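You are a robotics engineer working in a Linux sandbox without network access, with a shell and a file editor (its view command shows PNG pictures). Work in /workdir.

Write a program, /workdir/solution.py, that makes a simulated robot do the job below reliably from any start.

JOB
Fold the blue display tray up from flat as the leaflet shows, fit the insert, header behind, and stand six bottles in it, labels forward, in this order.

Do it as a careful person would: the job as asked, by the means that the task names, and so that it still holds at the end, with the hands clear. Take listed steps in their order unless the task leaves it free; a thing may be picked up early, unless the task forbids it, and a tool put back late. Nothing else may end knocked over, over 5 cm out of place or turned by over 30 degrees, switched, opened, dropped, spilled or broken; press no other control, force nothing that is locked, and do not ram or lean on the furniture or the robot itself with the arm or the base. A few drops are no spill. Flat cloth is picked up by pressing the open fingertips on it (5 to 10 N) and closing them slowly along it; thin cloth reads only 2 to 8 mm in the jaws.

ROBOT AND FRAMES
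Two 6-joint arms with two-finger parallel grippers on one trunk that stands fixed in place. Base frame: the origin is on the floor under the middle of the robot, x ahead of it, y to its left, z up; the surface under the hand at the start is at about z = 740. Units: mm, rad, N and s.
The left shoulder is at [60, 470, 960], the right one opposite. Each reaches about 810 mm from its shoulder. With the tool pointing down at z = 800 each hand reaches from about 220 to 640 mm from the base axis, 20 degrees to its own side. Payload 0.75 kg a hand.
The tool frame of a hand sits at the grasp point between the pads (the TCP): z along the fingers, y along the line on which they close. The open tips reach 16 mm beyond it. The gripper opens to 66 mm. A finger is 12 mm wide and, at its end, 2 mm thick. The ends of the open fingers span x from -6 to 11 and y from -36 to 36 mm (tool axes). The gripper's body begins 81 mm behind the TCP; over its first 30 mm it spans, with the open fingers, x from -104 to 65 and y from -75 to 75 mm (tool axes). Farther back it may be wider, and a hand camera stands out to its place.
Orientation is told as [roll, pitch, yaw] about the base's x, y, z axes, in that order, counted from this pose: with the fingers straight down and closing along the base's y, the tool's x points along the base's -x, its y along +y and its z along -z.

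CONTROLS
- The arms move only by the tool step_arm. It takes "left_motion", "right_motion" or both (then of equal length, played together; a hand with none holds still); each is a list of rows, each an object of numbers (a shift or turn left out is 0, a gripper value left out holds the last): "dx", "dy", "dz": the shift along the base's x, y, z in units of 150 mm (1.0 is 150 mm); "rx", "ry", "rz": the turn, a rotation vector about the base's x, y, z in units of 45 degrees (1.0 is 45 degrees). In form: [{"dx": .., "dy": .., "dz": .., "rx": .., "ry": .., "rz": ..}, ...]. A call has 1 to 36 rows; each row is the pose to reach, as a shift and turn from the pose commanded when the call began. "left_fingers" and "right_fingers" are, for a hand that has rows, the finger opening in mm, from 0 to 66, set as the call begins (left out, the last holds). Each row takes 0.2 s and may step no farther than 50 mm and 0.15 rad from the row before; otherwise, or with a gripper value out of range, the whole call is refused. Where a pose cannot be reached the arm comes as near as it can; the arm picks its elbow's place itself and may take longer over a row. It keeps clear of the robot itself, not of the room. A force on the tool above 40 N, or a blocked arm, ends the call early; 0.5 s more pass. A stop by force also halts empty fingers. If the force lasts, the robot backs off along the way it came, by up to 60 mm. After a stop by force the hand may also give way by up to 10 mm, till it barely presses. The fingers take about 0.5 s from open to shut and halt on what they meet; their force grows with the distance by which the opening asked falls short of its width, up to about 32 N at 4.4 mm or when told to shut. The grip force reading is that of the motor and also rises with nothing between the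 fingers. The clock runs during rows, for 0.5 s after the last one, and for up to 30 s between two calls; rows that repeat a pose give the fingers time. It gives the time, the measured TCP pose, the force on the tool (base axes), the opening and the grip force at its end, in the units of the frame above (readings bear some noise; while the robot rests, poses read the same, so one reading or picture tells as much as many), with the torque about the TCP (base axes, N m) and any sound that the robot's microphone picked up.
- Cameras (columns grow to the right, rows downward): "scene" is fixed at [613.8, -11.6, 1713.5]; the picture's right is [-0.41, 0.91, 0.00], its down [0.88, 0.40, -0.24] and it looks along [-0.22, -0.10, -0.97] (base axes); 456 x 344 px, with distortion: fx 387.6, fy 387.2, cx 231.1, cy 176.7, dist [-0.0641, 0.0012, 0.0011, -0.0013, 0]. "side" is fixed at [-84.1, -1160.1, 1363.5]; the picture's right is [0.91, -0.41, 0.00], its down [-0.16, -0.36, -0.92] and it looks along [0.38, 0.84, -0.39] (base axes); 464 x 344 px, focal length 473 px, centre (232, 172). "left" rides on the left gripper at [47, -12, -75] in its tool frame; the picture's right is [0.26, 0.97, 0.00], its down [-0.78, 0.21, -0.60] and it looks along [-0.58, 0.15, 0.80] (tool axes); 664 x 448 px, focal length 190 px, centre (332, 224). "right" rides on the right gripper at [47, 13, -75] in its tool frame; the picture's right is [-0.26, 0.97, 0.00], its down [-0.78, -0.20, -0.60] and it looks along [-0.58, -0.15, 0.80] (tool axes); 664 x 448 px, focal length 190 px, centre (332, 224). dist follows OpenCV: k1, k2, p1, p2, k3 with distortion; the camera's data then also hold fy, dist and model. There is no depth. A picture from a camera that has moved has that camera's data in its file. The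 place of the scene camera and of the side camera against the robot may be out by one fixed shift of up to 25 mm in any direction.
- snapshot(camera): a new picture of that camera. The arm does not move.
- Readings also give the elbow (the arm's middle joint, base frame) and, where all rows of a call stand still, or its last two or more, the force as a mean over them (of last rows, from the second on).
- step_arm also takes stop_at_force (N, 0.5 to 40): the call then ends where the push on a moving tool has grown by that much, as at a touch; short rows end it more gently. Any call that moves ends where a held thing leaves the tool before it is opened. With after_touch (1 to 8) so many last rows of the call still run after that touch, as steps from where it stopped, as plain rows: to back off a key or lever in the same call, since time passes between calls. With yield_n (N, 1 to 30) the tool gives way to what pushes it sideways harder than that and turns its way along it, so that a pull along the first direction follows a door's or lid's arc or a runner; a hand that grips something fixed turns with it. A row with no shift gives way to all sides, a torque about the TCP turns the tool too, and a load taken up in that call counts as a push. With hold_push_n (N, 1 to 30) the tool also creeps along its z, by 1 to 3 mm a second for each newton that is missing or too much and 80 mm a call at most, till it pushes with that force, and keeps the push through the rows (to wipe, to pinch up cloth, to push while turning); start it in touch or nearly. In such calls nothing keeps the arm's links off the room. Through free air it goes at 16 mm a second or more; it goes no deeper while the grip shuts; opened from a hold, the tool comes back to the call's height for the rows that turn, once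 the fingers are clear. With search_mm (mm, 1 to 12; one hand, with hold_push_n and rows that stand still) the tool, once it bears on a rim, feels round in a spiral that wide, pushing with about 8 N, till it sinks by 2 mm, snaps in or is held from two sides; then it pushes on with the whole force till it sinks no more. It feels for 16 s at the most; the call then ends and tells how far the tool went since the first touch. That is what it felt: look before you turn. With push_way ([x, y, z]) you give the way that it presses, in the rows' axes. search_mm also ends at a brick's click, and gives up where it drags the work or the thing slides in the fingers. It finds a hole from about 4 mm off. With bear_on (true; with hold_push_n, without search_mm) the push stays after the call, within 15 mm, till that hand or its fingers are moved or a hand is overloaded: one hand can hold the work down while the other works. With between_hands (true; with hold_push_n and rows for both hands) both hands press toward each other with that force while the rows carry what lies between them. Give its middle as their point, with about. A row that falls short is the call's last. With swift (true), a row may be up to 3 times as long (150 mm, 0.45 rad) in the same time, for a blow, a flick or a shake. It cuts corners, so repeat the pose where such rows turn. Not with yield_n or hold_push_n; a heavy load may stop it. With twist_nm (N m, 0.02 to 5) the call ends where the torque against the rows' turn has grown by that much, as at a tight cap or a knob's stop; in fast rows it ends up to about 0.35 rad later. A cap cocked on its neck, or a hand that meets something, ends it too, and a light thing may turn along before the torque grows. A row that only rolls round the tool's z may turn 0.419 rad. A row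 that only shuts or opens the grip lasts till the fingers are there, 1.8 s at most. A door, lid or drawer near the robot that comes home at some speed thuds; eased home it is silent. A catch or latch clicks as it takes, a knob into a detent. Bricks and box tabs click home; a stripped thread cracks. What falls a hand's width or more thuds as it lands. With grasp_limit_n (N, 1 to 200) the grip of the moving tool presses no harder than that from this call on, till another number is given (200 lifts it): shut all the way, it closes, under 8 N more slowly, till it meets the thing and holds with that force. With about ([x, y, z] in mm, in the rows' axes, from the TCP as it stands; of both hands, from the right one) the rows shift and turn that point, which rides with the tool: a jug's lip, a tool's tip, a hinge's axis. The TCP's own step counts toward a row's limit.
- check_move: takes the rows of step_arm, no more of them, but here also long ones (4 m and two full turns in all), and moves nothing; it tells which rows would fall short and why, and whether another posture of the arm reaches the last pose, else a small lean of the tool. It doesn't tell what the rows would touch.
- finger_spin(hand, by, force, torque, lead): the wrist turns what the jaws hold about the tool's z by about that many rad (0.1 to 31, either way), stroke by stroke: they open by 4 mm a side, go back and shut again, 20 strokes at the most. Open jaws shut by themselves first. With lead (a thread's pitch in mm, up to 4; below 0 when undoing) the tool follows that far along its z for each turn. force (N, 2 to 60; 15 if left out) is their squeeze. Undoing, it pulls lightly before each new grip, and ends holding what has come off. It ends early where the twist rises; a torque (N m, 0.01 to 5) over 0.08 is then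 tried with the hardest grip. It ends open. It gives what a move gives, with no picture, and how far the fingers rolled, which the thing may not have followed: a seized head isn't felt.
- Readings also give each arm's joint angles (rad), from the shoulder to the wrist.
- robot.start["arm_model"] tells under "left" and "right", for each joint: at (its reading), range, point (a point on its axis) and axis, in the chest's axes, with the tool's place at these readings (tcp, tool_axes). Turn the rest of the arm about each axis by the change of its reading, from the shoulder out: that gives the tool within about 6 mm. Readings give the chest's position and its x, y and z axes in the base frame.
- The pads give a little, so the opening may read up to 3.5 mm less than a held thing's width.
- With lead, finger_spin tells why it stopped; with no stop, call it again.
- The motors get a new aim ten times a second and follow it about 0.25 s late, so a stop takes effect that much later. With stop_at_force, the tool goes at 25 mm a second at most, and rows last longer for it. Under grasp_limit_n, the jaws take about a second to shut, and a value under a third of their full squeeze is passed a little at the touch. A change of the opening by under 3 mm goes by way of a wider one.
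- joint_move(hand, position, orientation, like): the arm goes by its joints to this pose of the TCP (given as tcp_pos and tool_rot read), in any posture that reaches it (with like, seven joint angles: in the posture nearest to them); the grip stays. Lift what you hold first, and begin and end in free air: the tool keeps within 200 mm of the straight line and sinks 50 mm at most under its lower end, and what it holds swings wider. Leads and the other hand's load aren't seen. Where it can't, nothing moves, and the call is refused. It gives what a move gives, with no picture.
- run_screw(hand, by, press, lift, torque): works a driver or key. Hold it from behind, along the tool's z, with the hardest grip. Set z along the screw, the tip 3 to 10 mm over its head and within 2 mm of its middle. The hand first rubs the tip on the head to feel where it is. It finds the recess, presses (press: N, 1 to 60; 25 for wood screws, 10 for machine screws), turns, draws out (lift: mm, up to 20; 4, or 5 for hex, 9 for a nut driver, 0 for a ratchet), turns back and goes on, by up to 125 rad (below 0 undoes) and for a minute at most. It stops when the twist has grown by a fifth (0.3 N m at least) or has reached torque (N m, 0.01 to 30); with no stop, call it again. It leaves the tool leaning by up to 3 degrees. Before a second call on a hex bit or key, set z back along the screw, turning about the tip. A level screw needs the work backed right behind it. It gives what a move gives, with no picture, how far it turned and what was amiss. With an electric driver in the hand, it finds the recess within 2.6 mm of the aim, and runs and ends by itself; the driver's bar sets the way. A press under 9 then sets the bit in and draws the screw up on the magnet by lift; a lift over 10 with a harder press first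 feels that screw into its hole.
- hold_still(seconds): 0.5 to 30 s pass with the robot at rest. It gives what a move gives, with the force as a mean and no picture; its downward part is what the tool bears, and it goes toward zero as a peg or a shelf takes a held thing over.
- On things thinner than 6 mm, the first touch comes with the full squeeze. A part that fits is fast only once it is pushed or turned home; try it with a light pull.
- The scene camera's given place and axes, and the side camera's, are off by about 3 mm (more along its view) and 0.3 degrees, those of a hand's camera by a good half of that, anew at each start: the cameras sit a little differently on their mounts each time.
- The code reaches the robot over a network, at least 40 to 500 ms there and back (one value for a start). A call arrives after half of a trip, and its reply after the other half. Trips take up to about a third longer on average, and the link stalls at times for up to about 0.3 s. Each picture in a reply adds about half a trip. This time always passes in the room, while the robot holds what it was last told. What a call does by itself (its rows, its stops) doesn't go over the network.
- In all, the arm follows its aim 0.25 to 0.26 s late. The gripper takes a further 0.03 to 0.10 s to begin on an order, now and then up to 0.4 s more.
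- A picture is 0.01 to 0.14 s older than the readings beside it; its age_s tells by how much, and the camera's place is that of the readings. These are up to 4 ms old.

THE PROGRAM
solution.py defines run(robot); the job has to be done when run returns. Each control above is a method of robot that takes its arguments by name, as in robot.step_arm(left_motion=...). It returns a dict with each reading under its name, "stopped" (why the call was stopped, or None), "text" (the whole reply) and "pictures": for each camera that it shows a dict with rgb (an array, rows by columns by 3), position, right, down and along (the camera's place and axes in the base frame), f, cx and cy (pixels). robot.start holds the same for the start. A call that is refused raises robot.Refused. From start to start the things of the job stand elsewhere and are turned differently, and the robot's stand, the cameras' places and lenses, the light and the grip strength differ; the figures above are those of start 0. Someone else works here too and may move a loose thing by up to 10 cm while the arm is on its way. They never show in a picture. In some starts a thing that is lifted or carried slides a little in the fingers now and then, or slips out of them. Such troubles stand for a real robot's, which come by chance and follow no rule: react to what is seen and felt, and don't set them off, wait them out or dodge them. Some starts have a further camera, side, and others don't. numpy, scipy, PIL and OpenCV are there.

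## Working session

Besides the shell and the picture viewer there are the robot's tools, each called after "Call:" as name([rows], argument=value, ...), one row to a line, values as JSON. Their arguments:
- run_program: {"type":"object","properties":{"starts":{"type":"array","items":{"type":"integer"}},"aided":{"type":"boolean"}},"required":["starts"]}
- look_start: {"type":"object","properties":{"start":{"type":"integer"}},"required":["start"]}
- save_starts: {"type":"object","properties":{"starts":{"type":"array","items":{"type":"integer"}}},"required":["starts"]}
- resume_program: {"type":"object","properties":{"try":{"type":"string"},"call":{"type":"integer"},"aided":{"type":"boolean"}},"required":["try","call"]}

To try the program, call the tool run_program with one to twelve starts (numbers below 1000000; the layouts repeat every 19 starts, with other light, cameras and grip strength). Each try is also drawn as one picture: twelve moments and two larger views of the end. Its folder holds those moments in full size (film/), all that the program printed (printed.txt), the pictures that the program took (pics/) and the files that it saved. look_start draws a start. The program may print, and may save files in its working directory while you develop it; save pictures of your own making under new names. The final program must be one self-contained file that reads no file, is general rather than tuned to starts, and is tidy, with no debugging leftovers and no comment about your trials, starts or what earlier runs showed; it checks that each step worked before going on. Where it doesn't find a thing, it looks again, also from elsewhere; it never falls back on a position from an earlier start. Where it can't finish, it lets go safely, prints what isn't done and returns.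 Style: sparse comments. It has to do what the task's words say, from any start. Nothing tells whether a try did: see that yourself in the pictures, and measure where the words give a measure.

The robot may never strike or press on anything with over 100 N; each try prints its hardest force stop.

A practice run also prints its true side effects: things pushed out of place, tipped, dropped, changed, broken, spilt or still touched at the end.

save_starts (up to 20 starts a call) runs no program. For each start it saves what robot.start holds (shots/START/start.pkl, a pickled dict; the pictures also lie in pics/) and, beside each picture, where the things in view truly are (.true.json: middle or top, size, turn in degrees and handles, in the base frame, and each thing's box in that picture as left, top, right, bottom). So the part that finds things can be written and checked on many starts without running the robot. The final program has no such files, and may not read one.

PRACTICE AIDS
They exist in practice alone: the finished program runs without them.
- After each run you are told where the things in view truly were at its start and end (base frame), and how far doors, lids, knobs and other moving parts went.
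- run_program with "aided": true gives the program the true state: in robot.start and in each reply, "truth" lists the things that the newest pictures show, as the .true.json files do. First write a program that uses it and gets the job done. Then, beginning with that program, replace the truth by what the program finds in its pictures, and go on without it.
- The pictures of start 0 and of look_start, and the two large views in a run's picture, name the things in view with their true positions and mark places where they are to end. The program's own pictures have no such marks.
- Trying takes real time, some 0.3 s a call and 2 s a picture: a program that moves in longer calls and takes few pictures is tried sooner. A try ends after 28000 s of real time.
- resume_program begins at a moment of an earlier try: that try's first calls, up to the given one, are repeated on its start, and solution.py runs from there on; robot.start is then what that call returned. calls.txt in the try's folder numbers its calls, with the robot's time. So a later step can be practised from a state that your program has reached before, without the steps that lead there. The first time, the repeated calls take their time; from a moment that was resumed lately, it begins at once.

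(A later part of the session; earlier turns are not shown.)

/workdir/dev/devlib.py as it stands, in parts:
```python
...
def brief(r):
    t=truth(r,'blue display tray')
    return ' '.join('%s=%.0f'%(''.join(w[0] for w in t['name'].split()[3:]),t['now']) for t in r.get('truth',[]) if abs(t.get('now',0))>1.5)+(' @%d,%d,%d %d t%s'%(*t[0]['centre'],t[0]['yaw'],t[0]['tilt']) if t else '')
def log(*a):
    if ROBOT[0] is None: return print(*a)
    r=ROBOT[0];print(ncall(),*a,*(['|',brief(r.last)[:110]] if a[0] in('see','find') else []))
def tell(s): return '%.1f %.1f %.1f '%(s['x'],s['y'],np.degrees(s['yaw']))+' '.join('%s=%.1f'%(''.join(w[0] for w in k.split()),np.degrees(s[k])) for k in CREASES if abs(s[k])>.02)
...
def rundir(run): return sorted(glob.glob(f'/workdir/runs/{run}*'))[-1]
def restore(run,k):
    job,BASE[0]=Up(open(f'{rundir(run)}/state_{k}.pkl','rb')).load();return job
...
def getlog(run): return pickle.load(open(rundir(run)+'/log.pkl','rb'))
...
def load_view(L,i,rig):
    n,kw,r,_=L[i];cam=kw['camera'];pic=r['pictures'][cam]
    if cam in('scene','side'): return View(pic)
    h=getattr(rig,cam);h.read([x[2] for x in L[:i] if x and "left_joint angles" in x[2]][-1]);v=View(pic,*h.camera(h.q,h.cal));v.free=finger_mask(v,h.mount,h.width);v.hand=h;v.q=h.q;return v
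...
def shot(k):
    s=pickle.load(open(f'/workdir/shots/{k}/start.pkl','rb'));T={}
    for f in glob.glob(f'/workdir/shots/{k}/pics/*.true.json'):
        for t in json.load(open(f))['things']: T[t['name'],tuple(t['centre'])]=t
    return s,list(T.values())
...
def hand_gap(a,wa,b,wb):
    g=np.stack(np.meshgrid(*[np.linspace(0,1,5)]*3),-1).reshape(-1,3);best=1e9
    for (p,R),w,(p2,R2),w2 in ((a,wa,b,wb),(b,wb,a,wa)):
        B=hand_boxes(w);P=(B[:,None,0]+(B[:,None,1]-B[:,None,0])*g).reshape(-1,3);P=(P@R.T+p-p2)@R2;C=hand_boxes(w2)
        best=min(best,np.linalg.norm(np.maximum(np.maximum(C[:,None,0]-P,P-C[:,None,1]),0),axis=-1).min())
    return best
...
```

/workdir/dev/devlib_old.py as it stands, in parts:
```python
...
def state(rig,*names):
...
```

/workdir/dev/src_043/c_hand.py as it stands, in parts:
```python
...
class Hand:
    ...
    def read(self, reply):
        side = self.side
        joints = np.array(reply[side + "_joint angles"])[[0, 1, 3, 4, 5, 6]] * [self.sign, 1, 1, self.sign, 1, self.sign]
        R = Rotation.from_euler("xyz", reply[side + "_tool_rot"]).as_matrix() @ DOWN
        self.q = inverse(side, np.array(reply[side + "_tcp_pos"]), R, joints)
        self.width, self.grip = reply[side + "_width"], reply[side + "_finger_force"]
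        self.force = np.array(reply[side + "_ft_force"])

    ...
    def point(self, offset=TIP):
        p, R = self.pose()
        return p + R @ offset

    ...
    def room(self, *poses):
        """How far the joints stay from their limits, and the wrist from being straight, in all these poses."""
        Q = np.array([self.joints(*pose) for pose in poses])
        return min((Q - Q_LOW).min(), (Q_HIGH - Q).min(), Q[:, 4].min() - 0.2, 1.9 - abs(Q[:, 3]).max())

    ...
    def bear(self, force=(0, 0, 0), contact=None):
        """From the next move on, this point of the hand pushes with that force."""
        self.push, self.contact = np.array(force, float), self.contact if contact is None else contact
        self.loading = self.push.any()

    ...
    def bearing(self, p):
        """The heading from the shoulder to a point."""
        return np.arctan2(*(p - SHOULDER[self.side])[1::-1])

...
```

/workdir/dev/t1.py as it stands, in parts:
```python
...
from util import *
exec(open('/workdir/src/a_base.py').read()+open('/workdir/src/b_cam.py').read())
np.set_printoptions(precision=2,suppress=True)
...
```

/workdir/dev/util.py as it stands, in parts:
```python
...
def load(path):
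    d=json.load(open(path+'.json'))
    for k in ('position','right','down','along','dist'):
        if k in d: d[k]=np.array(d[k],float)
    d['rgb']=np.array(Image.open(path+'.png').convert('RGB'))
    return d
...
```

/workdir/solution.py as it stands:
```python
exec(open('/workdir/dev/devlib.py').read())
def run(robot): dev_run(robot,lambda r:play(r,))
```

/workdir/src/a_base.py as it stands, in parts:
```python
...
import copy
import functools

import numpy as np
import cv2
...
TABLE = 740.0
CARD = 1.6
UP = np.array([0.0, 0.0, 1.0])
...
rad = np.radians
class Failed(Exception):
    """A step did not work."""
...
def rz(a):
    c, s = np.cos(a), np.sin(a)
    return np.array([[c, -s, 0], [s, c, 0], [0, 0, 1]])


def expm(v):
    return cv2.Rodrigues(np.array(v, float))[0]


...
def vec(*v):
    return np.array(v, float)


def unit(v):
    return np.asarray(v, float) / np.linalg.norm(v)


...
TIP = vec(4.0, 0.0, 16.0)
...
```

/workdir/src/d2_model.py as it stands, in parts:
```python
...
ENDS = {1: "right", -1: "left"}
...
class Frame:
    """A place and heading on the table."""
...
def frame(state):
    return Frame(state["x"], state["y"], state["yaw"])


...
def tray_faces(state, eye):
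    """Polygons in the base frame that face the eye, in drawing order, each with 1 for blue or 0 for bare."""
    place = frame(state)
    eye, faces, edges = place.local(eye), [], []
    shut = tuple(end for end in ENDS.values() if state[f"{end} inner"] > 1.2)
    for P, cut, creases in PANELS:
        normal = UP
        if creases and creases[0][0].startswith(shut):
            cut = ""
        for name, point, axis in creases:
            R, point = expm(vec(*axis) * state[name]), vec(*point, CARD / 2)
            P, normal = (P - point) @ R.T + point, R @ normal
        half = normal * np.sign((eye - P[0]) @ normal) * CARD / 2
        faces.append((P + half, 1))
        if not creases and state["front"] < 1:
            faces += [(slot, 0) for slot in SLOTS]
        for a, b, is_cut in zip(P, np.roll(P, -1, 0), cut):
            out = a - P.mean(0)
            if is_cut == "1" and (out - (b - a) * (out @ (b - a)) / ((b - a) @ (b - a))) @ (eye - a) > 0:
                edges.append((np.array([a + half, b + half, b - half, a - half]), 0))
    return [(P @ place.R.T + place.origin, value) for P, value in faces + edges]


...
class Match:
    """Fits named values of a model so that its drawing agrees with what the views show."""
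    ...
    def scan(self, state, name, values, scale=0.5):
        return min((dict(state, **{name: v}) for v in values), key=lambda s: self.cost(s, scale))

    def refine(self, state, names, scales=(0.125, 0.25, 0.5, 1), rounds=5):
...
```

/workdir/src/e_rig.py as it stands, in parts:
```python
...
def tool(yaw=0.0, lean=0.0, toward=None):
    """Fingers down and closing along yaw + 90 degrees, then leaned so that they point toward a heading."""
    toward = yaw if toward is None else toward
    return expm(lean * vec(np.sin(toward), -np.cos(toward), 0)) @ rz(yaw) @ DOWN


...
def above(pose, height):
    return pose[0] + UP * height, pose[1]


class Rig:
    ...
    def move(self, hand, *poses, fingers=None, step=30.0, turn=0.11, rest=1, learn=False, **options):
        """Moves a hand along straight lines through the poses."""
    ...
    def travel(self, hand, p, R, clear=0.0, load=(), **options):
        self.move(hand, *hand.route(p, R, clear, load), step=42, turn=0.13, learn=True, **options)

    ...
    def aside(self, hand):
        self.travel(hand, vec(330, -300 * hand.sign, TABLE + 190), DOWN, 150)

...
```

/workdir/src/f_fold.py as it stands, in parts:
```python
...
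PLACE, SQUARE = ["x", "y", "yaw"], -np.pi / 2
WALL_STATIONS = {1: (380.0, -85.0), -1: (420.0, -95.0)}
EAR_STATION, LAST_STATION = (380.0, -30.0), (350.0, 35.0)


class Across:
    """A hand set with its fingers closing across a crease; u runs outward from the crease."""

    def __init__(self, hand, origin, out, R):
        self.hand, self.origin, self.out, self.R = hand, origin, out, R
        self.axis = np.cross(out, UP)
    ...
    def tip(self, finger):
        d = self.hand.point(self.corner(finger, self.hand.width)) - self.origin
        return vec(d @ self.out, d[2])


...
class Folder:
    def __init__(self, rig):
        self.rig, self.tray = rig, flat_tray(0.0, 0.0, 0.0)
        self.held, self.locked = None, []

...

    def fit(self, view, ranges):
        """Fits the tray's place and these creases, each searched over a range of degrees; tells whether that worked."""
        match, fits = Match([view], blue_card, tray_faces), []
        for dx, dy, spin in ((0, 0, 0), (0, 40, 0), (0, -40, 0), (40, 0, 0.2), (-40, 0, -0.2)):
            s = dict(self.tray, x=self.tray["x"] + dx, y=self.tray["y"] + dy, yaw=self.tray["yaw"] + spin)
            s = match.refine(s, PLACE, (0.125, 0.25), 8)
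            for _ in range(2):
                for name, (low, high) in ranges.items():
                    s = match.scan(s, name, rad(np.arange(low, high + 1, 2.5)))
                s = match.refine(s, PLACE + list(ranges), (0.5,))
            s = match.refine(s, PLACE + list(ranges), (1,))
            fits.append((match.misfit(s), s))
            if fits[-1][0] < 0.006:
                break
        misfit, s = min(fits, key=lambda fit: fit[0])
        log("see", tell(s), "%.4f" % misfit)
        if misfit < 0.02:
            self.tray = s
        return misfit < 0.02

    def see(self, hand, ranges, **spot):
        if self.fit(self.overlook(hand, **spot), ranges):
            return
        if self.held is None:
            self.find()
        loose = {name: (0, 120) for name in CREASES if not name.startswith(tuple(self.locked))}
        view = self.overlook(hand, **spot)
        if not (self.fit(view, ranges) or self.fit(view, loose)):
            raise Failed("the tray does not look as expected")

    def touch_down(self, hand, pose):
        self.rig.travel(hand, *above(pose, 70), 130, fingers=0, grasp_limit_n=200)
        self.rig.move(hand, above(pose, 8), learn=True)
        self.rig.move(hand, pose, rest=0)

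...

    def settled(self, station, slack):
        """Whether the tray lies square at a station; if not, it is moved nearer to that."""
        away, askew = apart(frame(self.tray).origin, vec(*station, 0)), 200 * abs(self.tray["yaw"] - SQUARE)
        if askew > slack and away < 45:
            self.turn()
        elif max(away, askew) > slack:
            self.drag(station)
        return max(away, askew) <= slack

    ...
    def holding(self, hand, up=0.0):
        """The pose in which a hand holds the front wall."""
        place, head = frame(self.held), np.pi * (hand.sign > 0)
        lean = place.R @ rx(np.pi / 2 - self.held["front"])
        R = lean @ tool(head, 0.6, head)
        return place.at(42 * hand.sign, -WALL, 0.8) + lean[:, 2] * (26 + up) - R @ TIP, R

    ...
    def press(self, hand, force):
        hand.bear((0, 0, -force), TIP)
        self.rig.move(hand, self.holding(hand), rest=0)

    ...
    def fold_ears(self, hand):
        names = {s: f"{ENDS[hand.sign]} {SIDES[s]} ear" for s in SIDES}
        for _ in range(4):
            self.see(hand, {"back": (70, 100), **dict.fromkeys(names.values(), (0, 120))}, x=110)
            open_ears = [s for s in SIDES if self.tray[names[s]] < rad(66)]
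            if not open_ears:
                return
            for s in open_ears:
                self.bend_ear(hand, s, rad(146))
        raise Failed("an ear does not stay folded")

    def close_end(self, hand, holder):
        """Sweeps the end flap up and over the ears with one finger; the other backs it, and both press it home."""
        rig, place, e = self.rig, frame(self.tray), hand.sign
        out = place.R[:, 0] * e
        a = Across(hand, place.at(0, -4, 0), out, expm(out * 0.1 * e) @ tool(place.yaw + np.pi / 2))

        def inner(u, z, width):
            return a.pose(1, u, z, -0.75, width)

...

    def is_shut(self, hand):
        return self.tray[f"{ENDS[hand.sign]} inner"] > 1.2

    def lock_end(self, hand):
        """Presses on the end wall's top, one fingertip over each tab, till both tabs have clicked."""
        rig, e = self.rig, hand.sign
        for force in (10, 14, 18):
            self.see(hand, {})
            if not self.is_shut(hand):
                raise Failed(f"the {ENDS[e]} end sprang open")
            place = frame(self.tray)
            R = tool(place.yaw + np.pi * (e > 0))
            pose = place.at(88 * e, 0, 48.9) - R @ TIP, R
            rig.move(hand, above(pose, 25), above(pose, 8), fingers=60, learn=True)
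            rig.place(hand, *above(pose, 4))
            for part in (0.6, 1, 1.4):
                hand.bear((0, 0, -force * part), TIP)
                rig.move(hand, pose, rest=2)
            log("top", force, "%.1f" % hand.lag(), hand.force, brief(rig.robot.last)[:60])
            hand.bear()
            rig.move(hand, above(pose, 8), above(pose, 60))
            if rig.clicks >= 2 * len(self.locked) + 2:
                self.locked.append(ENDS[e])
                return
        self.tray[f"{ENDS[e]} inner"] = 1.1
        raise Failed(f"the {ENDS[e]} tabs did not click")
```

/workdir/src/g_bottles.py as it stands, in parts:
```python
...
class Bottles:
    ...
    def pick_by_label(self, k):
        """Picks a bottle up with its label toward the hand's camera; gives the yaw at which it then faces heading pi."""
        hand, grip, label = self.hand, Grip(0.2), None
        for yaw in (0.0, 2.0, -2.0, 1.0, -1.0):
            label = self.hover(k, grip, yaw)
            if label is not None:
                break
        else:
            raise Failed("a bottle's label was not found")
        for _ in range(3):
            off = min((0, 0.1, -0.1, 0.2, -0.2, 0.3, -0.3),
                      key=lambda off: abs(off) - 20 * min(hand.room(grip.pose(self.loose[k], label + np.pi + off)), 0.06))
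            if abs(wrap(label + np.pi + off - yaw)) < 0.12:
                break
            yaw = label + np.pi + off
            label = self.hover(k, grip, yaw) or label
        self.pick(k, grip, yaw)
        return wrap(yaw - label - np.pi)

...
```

View /workdir/pics/sheet.png

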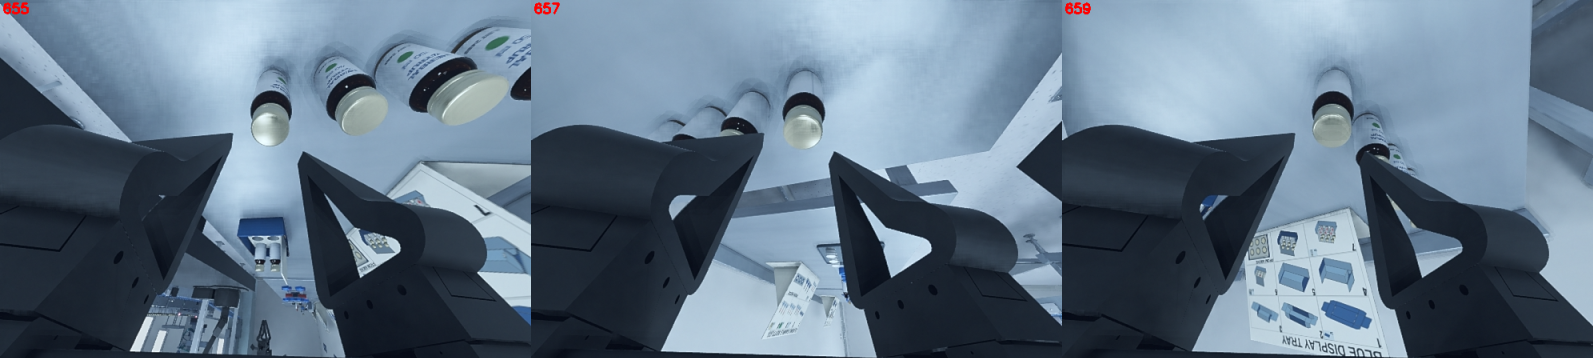

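View /workdir/start0/pics/000_scene.png

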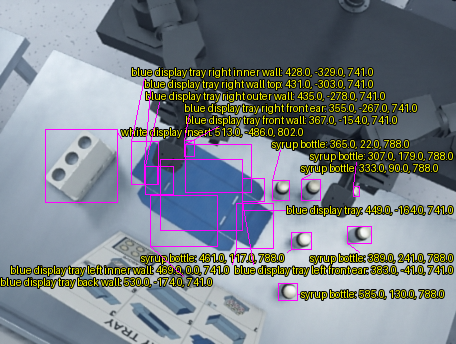

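```bash
cd /workdir && grep -h -A4 "squeezed" runs/04[4-9]_*/out.txt | grep -v "^--" | cut -c1-230 | head -60; grep -h "GAVE" runs/049_*/out.txt
```

```text
506 squeezed [87.2  8.9] 5.5
516 see 379.3 -36.4 -89.9 b=86.8 f=88.0 lbe=85.4 lfe=82.4 li=90.0 lo=90.0 lt=90.0 rbe=83.4 rfe=81.9 0.0023 | lwt=81 low=89 liw=98 lbe=90 lfe=90 bw=86 fw=89 @374,-34,741 -90 t0
   !! 521  ['heard: click, click']
523 top 10 0.3 [-0.5  2.8 15.7] lwt=90 liw=90 low=90 lbe=90 lfe=90 fw=89 bw=86 rbe=85 @374,-
## step 8 call 524 cpu 31
552 squeezed [86.5 11.2] 5.0
562 see 352.4 41.5 -89.2 b=86.6 f=88.0 lbe=85.4 lfe=82.4 li=90.0 lo=90.0 lt=90.0 rbe=84.9 rfe=82.3 ri=90.0 ro=90.0 rt=90.0 0.0017 | rwt=86 row=89 riw=93 rfe=90 rbe=90 fw=88 bw=86 lwt=90 @348,43,741 -89 t0
   !! 567  ['heard: click, click']
569 top 10 1.4 [-0.8 -0.3 17.4] rwt=90 riw=89 row=90 rfe=90 rbe=90 fw=88 bw=86 lwt=90 @348,4
## step 9 call 570 cpu 33
445 squeezed [87.4 12.1] 5.2
455 see 382.7 -37.4 -90.2 b=86.7 f=88.0 lbe=85.6 lfe=81.6 li=90.0 lo=90.0 lt=90.0 rbe=83.2 rfe=82.6 0.0021 | rwt=75 row=89 riw=101 rfe=90 rbe=90 bw=89 fw=86 @386,-42,741 89 t0
464 top 10 1.4 [ 1.3  0.5 15.2] rwt=77 riw=98 row=89 rfe=89 rbe=90 fw=86 bw=89 lfe=85 @385,-
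467 see 381.6 -36.2 -90.4 b=86.7 f=88.0 lbe=85.6 lfe=81.6 li=90.0 lo=90.0 lt=90.0 rbe=83.2 rfe=82.6 0.0024 | rwt=76 row=89 riw=99 rfe=90 rbe=90 fw=86 bw=89 @385,-41,741 89 t0
475 top 14 1.3 [ 1.7 -2.2 24. ] rwt=78 riw=95 row=89 rfe=89 rbe=90 fw=86 bw=89 lfe=85 @383,-
GAVE UP squaring the blank
GAVE UP the bottles
GAVE UP squaring the blank
GAVE UP the left end
```

```bash
cd /workdir && cat > /tmp/lay.py <<'E'
exec(open('/workdir/dev/devlib.py').read())
for k in range(19):
    s,T=shot(k)
    d={t['name']:t for t in T}
    t=d['blue display tray'];i=d.get('white display insert')
    print(k,t['centre'][:2],t['yaw'],'insert',i and (i['centre'][:2],i['yaw']),[ (n,x['centre'],x['yaw'],x['size']) for n,x in d.items() if 'tray' not in n and 'bottle' not in n and 'insert' not in n], 'side' in s['pictures'])
E
python3 /tmp/lay.py
```

```text
0 [449.0, -164.0] -97.0 insert ([513.0, -486.0], -10.0) [] True
1 [447.0, -122.0] -140.0 insert ([419.0, -531.0], -169.0) [] True
2 [374.0, -244.0] -88.0 insert ([387.0, -652.0], 35.0) [] True
3 [487.0, -71.0] -87.0 insert ([516.0, -433.0], 2.0) [] True
4 [424.0, -107.0] -84.0 insert ([396.0, -412.0], 28.0) [] True
5 [429.0, -68.0] 117.0 insert ([364.0, -347.0], 59.0) [] True
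6 [395.0, -131.0] -122.0 insert ([357.0, -467.0], 94.0) [] True
7 [372.0, -79.0] -107.0 insert ([363.0, -361.0], -154.0) [] True
8 [431.0, -119.0] -96.0 insert ([450.0, -433.0], -112.0) [] True
9 [464.0, -137.0] 100.0 insert ([409.0, -452.0], 20.0) [] True
10 [438.0, -109.0] -111.0 insert ([441.0, -447.0], -150.0) [] True
11 [449.0, -71.0] 74.0 insert ([485.0, -386.0], -136.0) [] True
12 [460.0, -162.0] -126.0 insert ([427.0, -621.0], 96.0) [] True
13 [417.0, -132.0] 124.0 insert ([397.0, -450.0], 60.0) [] True
14 [439.0, -56.0] -115.0 insert ([540.0, -396.0], 130.0) [] True
15 [452.0, -167.0] -81.0 insert ([442.0, -568.0], -62.0) [] True
16 [386.0, -89.0] -63.0 insert ([519.0, -393.0], 1.0) [] True
17 [403.0, -126.0] 127.0 insert ([406.0, -449.0], 14.0) [] True
18 [463.0, -83.0] -119.0 insert ([674.0, -340.0], 25.0) [] True
```

```bash
cd /workdir && cat > /tmp/sq.py <<'E'
exec(open('/workdir/dev/devlib.py').read())
import re
for d in sorted(glob.glob('/workdir/runs/04[2-9]_*')):
    try: out=open(d+'/out.txt').read()
    except: continue
    ms=re.findall(r'^(\d+) squeezed (.*)',out,re.M)
    if not ms: continue
    L=pickle.load(open(d+'/log.pkl','rb'))
    for n,rest in ms:
        n=int(n);print(d[-12:],n,rest)
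        for i in range(n-2,n+5):
            if i>=len(L) or L[i] is None: continue
            name,kw,r,_=L[i]
            side='left' if 'left_motion' in kw else 'right'
            print('   ',i,kw.get(side+'_fingers'),kw.get('grasp_limit_n'),'z%.1f w%.1f g%.1f'%(r[side+'_tcp_pos'][2]-740-16,r[side+'_width'],r[side+'_finger_force']),r[side+'_ft_force'],' '.join(x for x in brief(r).split() if x[1:3] in('wt','iw','ow'))[:70],r.get('heard') or '')
E
python3 /tmp/sq.py | head -70
```

```text
/049_start16 506 [87.2  8.9] 5.5
    504 26.0 None z21.3 w26.1 g0.2 [-1.0, 1.4, 2.3] lwt=104 liw=42 low=90 
    505 20.0 None z10.1 w21.0 g0.9 [1.0, -3.0, 3.1] liw=56 low=90 lwt=104 
    506 0.0 200 z9.6 w5.5 g31.3 [4.1, -6.6, -0.3] liw=108 low=90 lwt=72 
    507 0.0 7 z9.6 w6.0 g7.6 [3.8, -4.5, -1.1] liw=108 low=90 lwt=72 
    508 None None z9.4 w6.0 g7.9 [-0.1, -0.5, 7.2] liw=107 low=90 lwt=73 
    509 12.0 200 z6.3 w12.1 g0.6 [1.5, -3.6, -1.1] low=90 liw=102 lwt=79 
    510 24.0 None z60.7 w23.9 g0.0 [-0.9, -1.2, -1.9] lwt=81 liw=98 low=89 
/049_start16 552 [86.5 11.2] 5.0
    550 26.0 None z22.2 w26.0 g0.6 [-3.1, -3.0, 3.2] rwt=104 riw=45 row=90 lwt=90 
    551 20.0 None z13.5 w20.4 g1.2 [0.0, 1.7, 4.0] riw=56 row=90 rwt=104 lwt=90 
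    552 0.0 200 z12.8 w5.0 g30.9 [2.2, 6.3, -0.5] riw=108 row=90 rwt=72 lwt=90 
    553 0.0 7 z12.7 w6.1 g7.8 [3.2, 6.3, -0.1] riw=108 row=90 rwt=73 lwt=90 
    554 None None z11.4 w6.1 g8.2 [-2.0, -0.7, 10.2] row=90 riw=94 rwt=87 lwt=90 
    555 12.0 200 z7.9 w12.1 g0.9 [3.5, 6.6, -2.4] row=90 riw=94 rwt=87 lwt=90 
    556 24.0 None z62.4 w24.0 g0.0 [-0.2, 0.7, -2.0] rwt=86 riw=93 row=89 lwt=90 
s/049_start5 445 [87.4 12.1] 5.2
    443 26.0 None z25.4 w25.8 g0.2 [-3.4, 3.8, 2.8] rwt=104 riw=40 row=90 
    444 20.0 None z15.6 w20.1 g0.1 [0.2, -2.4, 2.4] riw=55 row=90 rwt=104 
    445 0.0 200 z15.1 w5.2 g32.9 [4.8, -7.0, 0.1] riw=110 row=90 rwt=71 
    446 0.0 7 z15.1 w5.9 g8.4 [3.5, -5.3, 0.8] riw=109 row=90 rwt=71 
    447 None None z14.7 w5.9 g8.6 [-1.1, 0.7, 7.6] riw=108 row=90 rwt=72 
    448 12.0 200 z9.5 w12.3 g1.0 [4.1, -6.9, -3.0] row=89 riw=100 rwt=75 
    449 24.0 None z65.0 w24.1 g0.0 [-0.9, 0.9, -2.1] rwt=75 riw=101 row=89 
```

```bash
cd /workdir && cp -r src dev/src_049 && cat > /tmp/ed.py <<'E'
import re
p='/workdir/src/f_fold.py';s=open(p).read()
def between(s,a,b,new):
    i=s.index(a);j=s.index(b,i);return s[:i]+new+s[j:]
s=s.replace('''EAR_STATION, LAST_STATION = (380.0, -30.0), (350.0, 35.0)
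''','''EAR_STATION, LAST_STATION = (380.0, -30.0), (350.0, 35.0)
TOE = vec(9.2, 0, 16.15)
FLAT, SPRUNG, SHUT = (0, 0, 0), (50, 55, 60), (90, 90, 90)


def end_creases(e, angles):
    return {f"{ENDS[e]} {name}": rad(a) for name, a in zip(("outer", "top", "inner"), angles)}
''')
s=s.replace("self.held, self.locked = None, []","self.held, self.closing, self.locked = None, None, []")
s=between(s,'    def fit(self, view','    def see(','''    def fit(self, view, ranges):
        """Fits the tray's place and these creases, each searched over a range of degrees; tells whether that worked."""
        match, fits = Match([view], blue_card, tray_faces), []
        ends = [end_creases(self.closing, angles) for angles in (SHUT, SPRUNG, FLAT)] if self.closing else [{}]
        for (dx, dy, spin), end in itertools.product(((0, 0, 0), (0, 40, 0), (0, -40, 0), (40, 0, 0.2), (-40, 0, -0.2)), ends):
            s = dict(self.tray, x=self.tray["x"] + dx, y=self.tray["y"] + dy, yaw=self.tray["yaw"] + spin, **end)
            free = PLACE + [name for name in end if end[name] < 1.5]
            s = match.refine(s, PLACE, (0.125, 0.25), 8)
            free += [name for name in ranges if name not in free]
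            for _ in range(2):
                for name, (low, high) in ranges.items():
                    s = match.scan(s, name, rad(np.arange(low, high + 1, 2.5)))
                s = match.refine(s, free, (0.25, 0.5) if end else (0.5,))
            s = match.refine(s, free, (1,))
            fits.append((match.misfit(s), s))
            if fits[-1][0] < 0.006:
                break
        misfit, s = min(fits, key=lambda fit: fit[0])
        log("see", tell(s), "%.4f" % misfit)
        if misfit < 0.015:
            self.tray = s
        return misfit < 0.015

''')
s=between(s,'    def touch_down(','    def settled(','''    def touch_down(self, hand, points, yaw, leans, force):
        """Presses the closed fingertips on the first point; gives poses for all points, leaning as the reach needs."""
        for lean in leans:
            R = tool(yaw, lean)
            poses = [(p - R @ TOE, R) for p in points]
            if hand.room(*poses, above(poses[0], 70)) > 0.05:
                break
        self.rig.travel(hand, *above(poses[0], 70), 130, fingers=0, grasp_limit_n=200)
        self.rig.move(hand, above(poses[0], 8), learn=True)
        self.rig.move(hand, poses[0], rest=0)
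        hand.bear((0, 0, -force), TOE)
        self.rig.move(hand, poses[0], rest=0)
        return poses

    def slide(self, hand, poses, force):
        """Slides the pressing fingertips along the poses, against friction, and makes up for their lag."""
        for p, R in poses:
            hand.bear(force * (0.6 * unit(p - hand.aim()[0]) - UP))
            self.rig.move(hand, (p, R), step=10, rest=0)
        self.rig.move(hand, (p + (p - hand.pose()[0]) * (1, 1, 0), R), step=10)
        log("slid", hand.pose()[0] - p, hand.force)
        hand.bear()
        self.rig.move(hand, (vec(*hand.pose()[0][:2], p[2]), R), rest=0)

    def drag(self, station):
        """Slides the tray over the table with the fingertips on its floor."""
        start = frame(self.tray).origin
        hand = self.rig.hands[int(start[1] < 0)]
        points = [vec(*p[:2], TABLE + CARD) for p in (start, station)]
        self.slide(hand, self.touch_down(hand, points, hand.bearing(start), (0.1, 0.3, 0.5, 0.7), 12)[1:], 12)
        self.rig.move(hand, above(hand.aim(), 70))
        self.tray.update(x=station[0], y=station[1])

    def turn(self):
        """Turns the tray square: one hand pins its floor, the other draws the far end flap round by its edge."""
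        rig, place = self.rig, frame(self.tray)
        spin = SQUARE - place.yaw
        hand, pin = rig.hands if spin > 0 else rig.hands[::-1]
        pivot, start = place.at(25 * pin.sign, 0, 0), place.at(170 * hand.sign, 66, 0)
        points = [pivot + rz(a) @ (start - pivot) for a in np.linspace(0, spin + 0.045 * np.sign(spin), 2 + int(abs(spin) / 0.25))]
        rig.aside(hand)
        self.touch_down(pin, [pivot + UP * CARD], pin.bearing(pivot), (0.45, 0.6), 8)
        self.slide(hand, self.touch_down(hand, points, hand.bearing(start), (0.3, 0.45, 0.6, 0.75), 6)[1:], 6)
        for each in (hand, pin):
            each.bear()
            rig.move(each, above(each.aim(), 70))
            rig.aside(each)
        self.tray.update(zip("xy", pivot + rz(spin) @ (place.origin - pivot)), yaw=SQUARE)

''')
s=between(s,'    def close_end(','    def is_shut(','''    def at_end(self, hand):
        place = frame(self.tray)
        out = place.R[:, 0] * hand.sign
        return Across(hand, place.at(0, -4, 0), out, expm(out * 0.1 * hand.sign) @ tool(place.yaw + np.pi / 2))

    def brush(self, hand, *poses, **options):
        """A move in which the card may spring out of the fingers."""
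        for _ in range(3):
            with contextlib.suppress(Slipped):
                return self.rig.move(hand, *poses, **options)
            if self.held:
                self.press(self.rig.hands[hand.sign < 0], 9)
            poses = poses[-1:]

    def close_end(self, hand, holder):
        """Sweeps the end flap up and over the ears with one finger, while the other finger backs it."""
        rig, a, self.closing = self.rig, self.at_end(hand), hand.sign

        def inner(u, z, width):
            return a.pose(1, u, z, -0.75, width)

        rig.travel(hand, *inner(205, 60, 0), 70, fingers=0, grasp_limit_n=200)
        rig.move(hand, inner(205, 12, 0), learn=True)
        rig.place(hand, *inner(203, 4, 0))
        holder.bear()
        p, R = self.holding(holder, 10)
        rig.move(holder, (p, expm(a.axis * 0.05) @ R))
        rig.move(hand, inner(180, 4, 0), step=10, rest=0)
        rig.move(hand, inner(176, 14, 0), rest=0)
        self.press(holder, 9)
        rig.move(hand, inner(168, 32, 0), inner(154, 50, 0), step=10, rest=0)
        self.brush(hand, inner(132, 66, 50), fingers=50)
        self.brush(hand, inner(110, 75, 50), inner(88, 77, 50), step=10)
        self.brush(hand, inner(70, 72, 50), a.pose(-1, 94, 28, -0.75, 50), step=10)
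        for z, width, lean in ((27, 42, 0.5), (24, 36, 0.2)):
            self.brush(hand, a.pose(-1, 92.5, z, -lean, width), fingers=width, turn=0.07)
        self.squeeze_end(a)

    def squeeze_end(self, a):
        """Shuts the fingers on the end wall, which brings the tabs over their slots, and strokes it down."""
        hand = a.hand

        def at(z, width):
            return a.pose(-1, 92, z, 0, width)

        self.brush(hand, at(18, 26), fingers=26, turn=0.07)
        self.brush(hand, at(7, 20), fingers=20)
        self.brush(hand, at(7, 7), fingers=0, grasp_limit_n=200, rest=4)
        log("squeezed", a.tip(-1), hand.width)
        self.brush(hand, at(7, 7), fingers=0, grasp_limit_n=8, rest=4)
        for force in (9, 16):
            hand.bear((0, 0, -force), TIP)
            self.brush(hand, at(5, 7), rest=2)
            log("stroked", a.tip(-1), hand.force, brief(self.rig.robot.last)[:60])
        hand.bear()
        self.brush(hand, at(5, 7), fingers=14, grasp_limit_n=200)
        self.brush(hand, at(6, 7), at(62, 7), fingers=24)
        self.tray.update(end_creases(hand.sign, SHUT))

''')
s=s[:s.index('    def is_shut(')]+'''    def is_shut(self, hand):
        return all(self.tray[name] > angle for name, angle in end_creases(hand.sign, (80, 70, 70)).items())

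    def press_top(self, hand):
        """Presses on the end wall's top, one fingertip over each tab."""
        rig, place = self.rig, frame(self.tray)
        R = tool(place.yaw + np.pi * (hand.sign > 0))
        pose = place.at(88 * hand.sign, 0, 48.9) - R @ TIP, R
        rig.move(hand, above(pose, 25), above(pose, 8), fingers=60, learn=True)
        rig.place(hand, *above(pose, 4))
        for force in (6, 10, 14):
            hand.bear((0, 0, -force), TIP)
            rig.move(hand, pose, rest=2)
        log("top", "%.1f" % hand.lag(), hand.force, brief(rig.robot.last)[:60])
        hand.bear()
        rig.move(hand, above(pose, 8), above(pose, 60))

    def lock_end(self, hand):
        """Works the end wall home till both its tabs have clicked."""
        rig = self.rig
        for again in range(6):
            self.see(hand, {})
            if not self.is_shut(hand):
                raise Failed(f"the {ENDS[hand.sign]} end sprang open")
            if rig.clicks >= 2 * len(self.locked) + 2:
                self.locked.append(ENDS[hand.sign])
                self.closing = None
                return
            if again % 2:
                a = self.at_end(hand)
                rig.travel(hand, *a.pose(-1, 97, 62, 0, 40), 60, fingers=40, grasp_limit_n=200)
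                rig.move(hand, a.pose(-1, 96, 28, 0, 40))
                self.squeeze_end(a)
            else:
                self.press_top(hand)
        raise Failed(f"the {ENDS[hand.sign]} tabs did not click")
'''
open(p,'w').write(s)
p='/workdir/src/a_base.py';s=open(p).read();s=s.replace("import functools\n","import functools\nimport itertools\n");open(p,'w').write(s)
p='/workdir/src/g_bottles.py';s=open(p).read();s=s.replace("(0.0, 2.0, -2.0, 1.0, -1.0)","(0.0, 1.35, 2.6, -1.35, -2.6)");open(p,'w').write(s)
E
python3 /tmp/ed.py && cat > /tmp/t.py <<'E'
exec(open('/workdir/dev/devlib.py').read())
# check old holder tilt sign
for e in (1,-1):
    out=rz(-np.pi/2)[:,0]*e; print(e, rz(-np.pi/2)[:,1]*-0.05*e*100, np.cross(out,UP)*.05*100)
job=restore('049_start5',7);L=getlog('049_start5');f=job.folder
print(open(rundir('049_start5')+'/out.txt').read().split('## step 7')[1][:3000])
E
python3 /tmp/t.py | cut -c1-220
```

```text
1 [-5. -0. -0.] [-5. -0.  0.]
-1 [5. 0. 0.] [ 5.  0. -0.]
 call 401 cpu 28
404 see 378.7 -23.4 -89.2 b=86.7 f=86.5 rbe=83.2 rfe=82.6 0.0048 | lfe=85 lbe=85 fw=86 bw=86 @382,-29,741 90 t0
408 hold 1.0
412 see 381.0 -33.0 -89.5 b=87.3 f=88.0 lbe=-2.1 lfe=-1.6 rbe=83.2 rfe=82.6 0.0033 | bw=88 lbe=85 lfe=85 fw=86 @383,-37,741 89 t0
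417 ear 1.0 [ 0.8  0.  -0. ] [ 0.9  1.4 -3.3]
424 ear 1.0 [ 0.2 -0.1  0.6] [ 2.9  0.9 -0.2]
428 see 382.2 -35.1 -91.0 b=86.7 f=88.0 lbe=85.6 lfe=81.6 rbe=83.2 rfe=82.6 0.0021 | bw=88 lbe=85 lfe=85 rbe=83 rfe=86 fw=86 @385,-39,741 88 t0
445 squeezed [87.4 12.1] 5.2
455 see 382.7 -37.4 -90.2 b=86.7 f=88.0 lbe=85.6 lfe=81.6 li=90.0 lo=90.0 lt=90.0 rbe=83.2 rfe=82.6 0.0021 | rwt=75 row=89 riw=101 rfe=90 rbe=90 bw=89 fw=86 @386,-42,741 89 t0
464 top 10 1.4 [ 1.3  0.5 15.2] rwt=77 riw=98 row=89 rfe=89 rbe=90 fw=86 bw=89 lfe=85 @385,-
467 see 381.6 -36.2 -90.4 b=86.7 f=88.0 lbe=85.6 lfe=81.6 li=90.0 lo=90.0 lt=90.0 rbe=83.2 rfe=82.6 0.0024 | rwt=76 row=89 riw=99 rfe=90 rbe=90 fw=86 bw=89 @385,-41,741 89 t0
475 top 14 1.3 [ 1.7 -2.2 24. ] rwt=78 riw=95 row=89 rfe=89 rbe=90 fw=86 bw=89 lfe=85 @383,-
478 see 380.8 -32.9 -89.8 b=86.7 f=88.0 lbe=85.6 lfe=81.6 li=90.0 lo=90.0 lt=90.0 rbe=83.2 rfe=82.6 0.0025 | rwt=77 row=89 riw=96 rfe=89 rbe=90 fw=86 bw=89 @383,-38,741 89 t0
485 top 18 0.9 [ 2.4  0.  25.8] rwt=80 riw=92 row=89 rfe=89 rbe=90 bw=89 fw=86 lfe=85 @383,-
the left end: the left tabs did not click
   FAIL at 486 [('<lambda>', 1881), ('end', 1824), ('lock_end', 1372)]
493 see 380.0 -30.6 -90.5 b=87.5 f=87.5 lbe=85.6 lfe=81.6 li=63.0 lo=90.0 lt=90.0 rbe=83.2 rfe=82.6 0.0039 | lfe=85 lbe=85 fw=86 bw=89 rwt=78 @383,-36,741 89 t0
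497 hold 0.8
501 see 383.3 -11.1 -89.7 b=89.8 f=88.0 lbe=48.3 lfe=41.5 li=63.0 lo=90.0 lt=90.0 rbe=83.2 rfe=82.6 0.0259 | bw=88 lbe=85 riw=61 rwt=54 lfe=85 row=51 @385,-36,741 89 t0
503 see 383.9 -11.7 -89.5 b=90.0 f=88.0 lbe=48.2 lfe=40.1 li=63.0 lo=90.0 lt=90.0 rbe=83.2 rfe=82.6 0.0262 | bw=88 lbe=85 riw=61 rwt=54 lfe=85 row=51 @385,-36,741 89 t0
503 see 383.6 -12.0 -89.6 b=89.7 f=88.3 lbe=120.4 lfe=87.5 li=70.4 lo=74.8 lt=93.0 rbe=20.8 rfe=15.0 ri=12.6 0.0102 | bw=88 lbe=85 riw=61 rwt=54 lfe=85 row=51 @385,-36,741 89 t0
   !! 518 stopped in row 2 (left hand): the force on the tool passed its limit at 44 N (th []
the left end: stopped in row 2 (left hand): the force on the tool passed its limit at 44 N (the readings are from after the stop); the commanded pose is now the measured one
   FAIL at 518 [('<lambda>', 1881), ('end', 1821), ('close_end', 1338), ('go', 1319), ('move', 923)]
527 see 380.7 -25.9 -91.1 b=89.7 f=88.3 lbe=120.4 lfe=87.5 li=70.4 lo=74.8 lt=93.0 rbe=20.8 rfe=15.0 ri=12.6 0.0147 | riw=62 rwt=42 row=51 rfe=89 rbe=85 fw=86 bw=86 @384,-42,741 89 t0
534 top 10 -3.5 [-0.3  3.5 14.7] riw=67 rwt=55 row=42 rbe=84 rfe=89 bw=87 fw=86 lbe=85 @386,-
537 see 383.7 -20.9 -91.5 b=89.7 f=88.3 lbe=120.4 lfe=87.5 li=70.4 lo=74.8 lt=93.0 rbe=20.8 rfe=15.0 ri=12.6 0.0127 | riw=62 rwt=42 row=42 rbe=84 rfe=89 fw=86 bw=86 @386,-47,741 88 t0
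543 top 14 -25.6 [-0.3 -
```

```bash
cd /workdir && cat > /tmp/t.py <<'E'
exec(open('/workdir/dev/devlib.py').read())
job=restore('049_start5',7);L=getlog('049_start5');f=job.folder;f.closing=-1
base=dict(f.tray,x=380,y=-30,yaw=SQUARE,**end_creases(-1,SHUT));base['left back ear']=base['left front ear']=rad(85)
for i,r in ((455,{}),(493,{}),(501,{"back": (70, 100),'left back ear':(0,120),'left front ear':(0,120)}),(501,{}),(428,{}),(527,{}),(537,{})):
    f.tray=dict(base);t=time.time();f.fit(load_view(L,i,job.rig),r);print('   ',i,brief(L[i][2]),'%.1fs'%(time.time()-t))
rig=job.rig
for yaw in (-145,-125,-105,-75,-50,-35):
  for cx in (380,):
    place=Frame(cx,-85,rad(yaw));spin=SQUARE-place.yaw
    hand,pin=rig.hands if spin>0 else rig.hands[::-1]
    pivot, start = place.at(25 * pin.sign, 0, 0), place.at(170 * hand.sign, 66, 0)
    points = [pivot + rz(a) @ (start - pivot) for a in np.linspace(0, spin + 0.045 * np.sign(spin), 2 + int(abs(spin) / 0.25))]
    def td(hand,points,yaw,leans):
        for lean in leans:
            R = tool(yaw, lean)
            poses = [(p - R @ TOE, R) for p in points]
            if hand.room(*poses, above(poses[0], 70)) > 0.05: break
        return poses,lean,hand.room(*poses, above(poses[0], 70))
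    a,la,ra=td(pin,[pivot],pin.bearing(pivot),(0.45,0.6));b,lb,rb=td(hand,points,hand.bearing(start),(0.3,.45,.6,.75))
    print(yaw,start,la,lb,'%.2f %.2f'%(ra,rb),'gap',[round(hand_gap(a[0],0,x,0)) for x in b+[above(b[0],70),above(b[0],130),above(b[-1],70)]])
E
python3 /tmp/t.py | cut -c1-220
```

```text
see 382.9 -37.0 -90.2 b=86.9 f=88.0 lbe=85.0 lfe=85.0 li=90.0 lo=90.0 lt=90.0 rbe=83.2 rfe=82.6 0.0017
    455 rwt=75 row=89 riw=101 rfe=90 rbe=90 bw=89 fw=86 @386,-42,741 89 t0 0.2s
see 379.8 -30.6 -90.4 b=86.9 f=88.0 lbe=85.0 lfe=85.0 li=90.0 lo=90.0 lt=90.0 rbe=83.2 rfe=82.6 0.0038
    493 lfe=85 lbe=85 fw=86 bw=89 rwt=78 @383,-36,741 89 t0 0.2s
see 381.9 -28.4 -90.0 b=87.7 f=88.0 lbe=133.9 lfe=134.0 li=62.1 lo=53.4 lt=59.9 rbe=83.2 rfe=82.6 0.0051
    501 bw=88 lbe=85 riw=61 rwt=54 lfe=85 row=51 @385,-36,741 89 t0 8.9s
see 381.8 -30.8 -90.0 b=86.9 f=88.0 lbe=85.0 lfe=85.0 li=60.0 lo=50.0 lt=55.0 rbe=83.2 rfe=82.6 0.0105
    501 bw=88 lbe=85 riw=61 rwt=54 lfe=85 row=51 @385,-36,741 89 t0 5.9s
see 381.7 -34.3 -91.2 b=86.9 f=88.0 lbe=85.0 lfe=85.0 li=-4.2 lo=1.2 lt=-2.5 rbe=83.2 rfe=82.6 0.0029
    428 bw=88 lbe=85 lfe=85 rbe=83 rfe=86 fw=86 @385,-39,741 88 t0 1.1s
see 379.9 -35.9 -90.8 b=86.9 f=88.0 lbe=85.0 lfe=85.0 li=57.4 lo=50.5 lt=52.5 rbe=83.2 rfe=82.6 0.0108
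    527 riw=62 rwt=42 row=51 rfe=89 rbe=85 fw=86 bw=86 @384,-42,741 89 t0 7.1s
see 382.3 -35.8 -91.3 b=86.9 f=88.0 lbe=85.0 lfe=85.0 li=60.4 lo=48.8 lt=50.8 rbe=83.2 rfe=82.6 0.0126
    537 riw=62 rwt=42 row=42 rbe=84 rfe=89 fw=86 bw=86 @386,-47,741 88 t0 6.9s
-145 [557.1 -41.6 740. ] 0.6 0.75 -0.25 -1.21 gap [86, 100, 110, 127, 126, 60, 63, 127]
-125 [531.6  16.4 740. ] 0.6 0.75 -0.25 -1.06 gap [103, 111, 128, 126, 83, 88, 124]
-105 [487.8  62.1 740. ] 0.6 0.3 -1.15 0.27 gap [96, 98, 105, 84, 104, 90]
-75 [ 487.8 -232.1  740. ] 0.45 0.3 0.27 0.14 gap [72, 71, 72, 60, 79, 60]
-50 [ 539.8 -172.8  740. ] 0.45 0.3 0.27 0.11 gap [68, 69, 72, 73, 46, 65, 61]
-35 [ 557.1 -128.4  740. ] 0.45 0.3 0.26 0.10 gap [64, 68, 69, 73, 75, 65, 76, 62]
```

```bash
cd /workdir && cat > /tmp/ed.py <<'E'
p='/workdir/src/f_fold.py';s=open(p).read()
def between(s,a,b,new):
    i=s.index(a);j=s.index(b,i);return s[:i]+new+s[j:]
s=between(s,'    def touch_down(','    def slide(','''    def touch_down(self, hand, points, force):
        """Presses the closed fingertips on the first point; gives poses for all points, leaning as the reach needs."""
        def reaching(p):
            poses = [(p - R @ TOE, R) for R in (tool(hand.bearing(p), lean) for lean in np.arange(0.2, 0.81, 0.1))]
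            return max(poses, key=lambda pose: min(hand.room(pose, above(pose, 70)), 0.08))

        poses = [reaching(p) for p in points]
        self.rig.travel(hand, *above(poses[0], 70), 130, fingers=0, grasp_limit_n=200)
        self.rig.move(hand, above(poses[0], 8), learn=True)
        self.rig.move(hand, poses[0], rest=0)
        hand.bear((0, 0, -force), TOE)
        self.rig.move(hand, poses[0], rest=0)
        return poses

''')
s=s.replace("self.touch_down(hand, points, hand.bearing(start), (0.1, 0.3, 0.5, 0.7), 12)","self.touch_down(hand, points, 12)")
s=s.replace("[pivot + UP * CARD], pin.bearing(pivot), (0.45, 0.6), 8)","[pivot + UP * CARD], 8)")
s=s.replace("self.touch_down(hand, points, hand.bearing(start), (0.3, 0.45, 0.6, 0.75), 6)","self.touch_down(hand, points, 6)")
s=s.replace('''            hand.bear(force * (0.6 * unit(p - hand.aim()[0]) - UP))''','''            hand.bear(force * (0.6 * unit((p + R @ TOE - hand.point(TOE)) * (1, 1, 0)) - UP))''')
open(p,'w').write(s)
p='/workdir/src/d2_model.py';s=open(p).read()
s=s.replace('''shut = tuple(end for end in ENDS.values() if state[f"{end} inner"] > 1.2)''','''shut = tuple(end for end in ENDS.values() if state[f"{end} outer"] > 0.5)''')
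open(p,'w').write(s)
E
python3 /tmp/ed.py; cat > /tmp/t.py <<'E'
exec(open('/workdir/dev/devlib.py').read())
job=restore('049_start5',7);L=getlog('049_start5');f=job.folder;f.closing=-1
base=dict(f.tray,x=380,y=-30,yaw=SQUARE,**end_creases(-1,SHUT));base['left back ear']=base['left front ear']=rad(85)
for i,r in ((501,{"back": (70, 100),'left back ear':(0,120),'left front ear':(0,120)}),(501,{}),(527,{}),(537,{})):
    f.tray=dict(base);t=time.time();f.fit(load_view(L,i,job.rig),r);print('   ',i,brief(L[i][2]),'%.1fs'%(time.time()-t))
rig=job.rig
for yaw in (-145,-125,-105,-75,-50,-35):
  for cx in (380,):
    place=Frame(cx,-85,rad(yaw));spin=SQUARE-place.yaw
    hand,pin=rig.hands if spin>0 else rig.hands[::-1]
    pivot, start = place.at(25 * pin.sign, 0, 0), place.at(170 * hand.sign, 66, 0)
    points = [pivot + rz(a) @ (start - pivot) for a in np.linspace(0, spin + 0.045 * np.sign(spin), 2 + int(abs(spin) / 0.25))]
    def td(hand,points):
        def reaching(p):
            poses = [(p - R @ TOE, R) for R in (tool(hand.bearing(p), lean) for lean in np.arange(0.2, 0.81, 0.1))]
            return max(poses, key=lambda pose: min(hand.room(pose, above(pose, 70)), 0.08))
        poses=[reaching(p) for p in points]
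        return poses,np.array([np.arccos(-R[2,2])*10 for p,R in poses]),hand.room(*poses, above(poses[0], 70))
    a,la,ra=td(pin,[pivot]);b,lb,rb=td(hand,points)
    print(yaw,start,la,lb,'%.2f %.2f'%(ra,rb),'gap',[round(hand_gap(a[0],0,x,0)) for x in b+[above(b[0],70),above(b[0],130),above(b[-1],70),(vec(330,-300*hand.sign,930),DOWN)]])
E
python3 /tmp/t.py | cut -c1-220
```

```text
see 382.4 -28.7 -89.8 b=88.1 f=88.0 lbe=120.0 lfe=64.5 li=62.2 lo=53.0 lt=57.3 rbe=83.2 rfe=82.6 0.0053
    501 bw=88 lbe=85 riw=61 rwt=54 lfe=85 row=51 @385,-36,741 89 t0 1.8s
see 382.1 -29.1 -89.9 b=86.9 f=88.0 lbe=85.0 lfe=85.0 li=61.5 lo=52.4 lt=56.6 rbe=83.2 rfe=82.6 0.0052
    501 bw=88 lbe=85 riw=61 rwt=54 lfe=85 row=51 @385,-36,741 89 t0 0.5s
see 380.1 -35.1 -90.5 b=86.9 f=88.0 lbe=85.0 lfe=85.0 li=59.4 lo=51.5 lt=53.4 rbe=83.2 rfe=82.6 0.0063
    527 riw=62 rwt=42 row=51 rfe=89 rbe=85 fw=86 bw=86 @384,-42,741 89 t0 5.9s
see 382.5 -38.3 -91.1 b=86.9 f=88.0 lbe=85.0 lfe=85.0 li=58.5 lo=45.8 lt=53.0 rbe=83.2 rfe=82.6 0.0066
    537 riw=62 rwt=42 row=42 rbe=84 rfe=89 fw=86 bw=86 @386,-47,741 88 t0 6.5s
-145 [557.1 -41.6 740. ] [2.] [8. 5. 2. 2. 2.] 0.42 0.04 gap [38, 27, 28, 27, 47, 0, 9, 51, 252]
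-125 [531.6  16.4 740. ] [2.] [5. 2. 2. 2.] 0.41 0.11 gap [28, 29, 28, 47, 24, 40, 53, 259]
-105 [487.8  62.1 740. ] [2.] [2. 2. 2.] 0.42 0.20 gap [28, 35, 48, 28, 55, 54, 266]
-75 [ 487.8 -232.1  740. ] [3.] [2. 2. 2.] 0.17 0.30 gap [47, 46, 44, 40, 59, 39, 119]
-50 [ 539.8 -172.8  740. ] [3.] [2. 2. 2. 2.] 0.17 0.27 gap [51, 46, 47, 44, 41, 55, 39, 113]
-35 [ 557.1 -128.4  740. ] [3.] [2. 2. 2. 2. 2.] 0.16 0.13 gap [64, 53, 46, 47, 44, 57, 69, 39, 108]
```

```bash
cd /workdir && cat > /tmp/ed.py <<'E'
p='/workdir/src/f_fold.py';s=open(p).read()
s=s.replace("def touch_down(self, hand, points, force):","def touch_down(self, hand, points, force, twist=0.0):")
s=s.replace('''            poses = [(p - R @ TOE, R) for R in (tool(hand.bearing(p), lean) for lean in np.arange(0.2, 0.81, 0.1))]
''','''            out = hand.bearing(p)
            poses = [(p - R @ TOE, R) for R in (tool(out + twist, lean, out) for lean in np.arange(0.2, 0.81, 0.1))]
''')
s=s.replace("[pivot + UP * CARD], 8)","[pivot + UP * CARD], 8, -1.3 * pin.sign)")
s=s.replace('''            open_ears = [s for s in SIDES if self.tray[names[s]] < rad(66)]
''','''            if self.tray[f"{ENDS[hand.sign]} outer"] > 0.5:
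                self.tray.update(dict.fromkeys(names.values(), rad(85)))
            open_ears = [s for s in SIDES if self.tray[names[s]] < rad(66)]
''')
open(p,'w').write(s)
E
python3 /tmp/ed.py; sed -i 's/def td(hand,points):/def td(hand,points,tw=0):/; s/tool(hand.bearing(p), lean)/tool(hand.bearing(p)+tw, lean,hand.bearing(p))/; s/td(pin,\[pivot\])/td(pin,[pivot],-1.3*pin.sign)/; /f.tray=dict(base)/s/.*/    pass/' /tmp/t.py; python3 /tmp/t.py | cut -c1-220
cat > build <<'E'
#!/usr/bin/env python3
import glob,re,subprocess
s=''.join(open(f).read() for f in sorted(glob.glob('/workdir/src/*.py')))
s=''.join(l for l in s.splitlines(True) if not re.match(r'\s*log\(',l))
assert not re.search(r'\b(tell|brief|log)\(',s)
compile(s,'solution.py','exec')
open('/workdir/solution.py','w').write(s)
print(len(s.splitlines()),'lines')
E
chmod +x build; ./build; python3 -c "import pyflakes" ; ./sol "last=3"; cat solution.py
```

```text
-145 [557.1 -41.6 740. ] [2.] [8. 5. 2. 2. 2.] 0.39 0.04 gap [48, 58, 65, 70, 74, 46, 72, 87, 299]
-125 [531.6  16.4 740. ] [2.] [5. 2. 2. 2.] 0.39 0.11 gap [62, 65, 71, 74, 72, 104, 87, 305]
-105 [487.8  62.1 740. ] [2.] [2. 2. 2.] 0.39 0.20 gap [69, 71, 74, 82, 122, 87, 309]
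-75 [ 487.8 -232.1  740. ] [2.] [2. 2. 2.] 0.11 0.30 gap [66, 68, 70, 78, 116, 84, 167]
-50 [ 539.8 -172.8  740. ] [2.] [2. 2. 2. 2.] 0.11 0.27 gap [64, 59, 66, 70, 74, 97, 84, 163]
-35 [ 557.1 -128.4  740. ] [2.] [2. 2. 2. 2. 2.] 0.10 0.13 gap [36, 65, 59, 66, 70, 43, 70, 84, 158]
1897 lines
exec(open('/workdir/dev/devlib.py').read())
def run(robot): dev_run(robot,lambda r:play(r,last=3))Traceback (most recent call last):
  File "<string>", line 1, in <module>
    import pyflakes
ModuleNotFoundError: No module named 'pyflakes'
```

```bash
cd /workdir && ./sol ""
```

```text
(no output)
```

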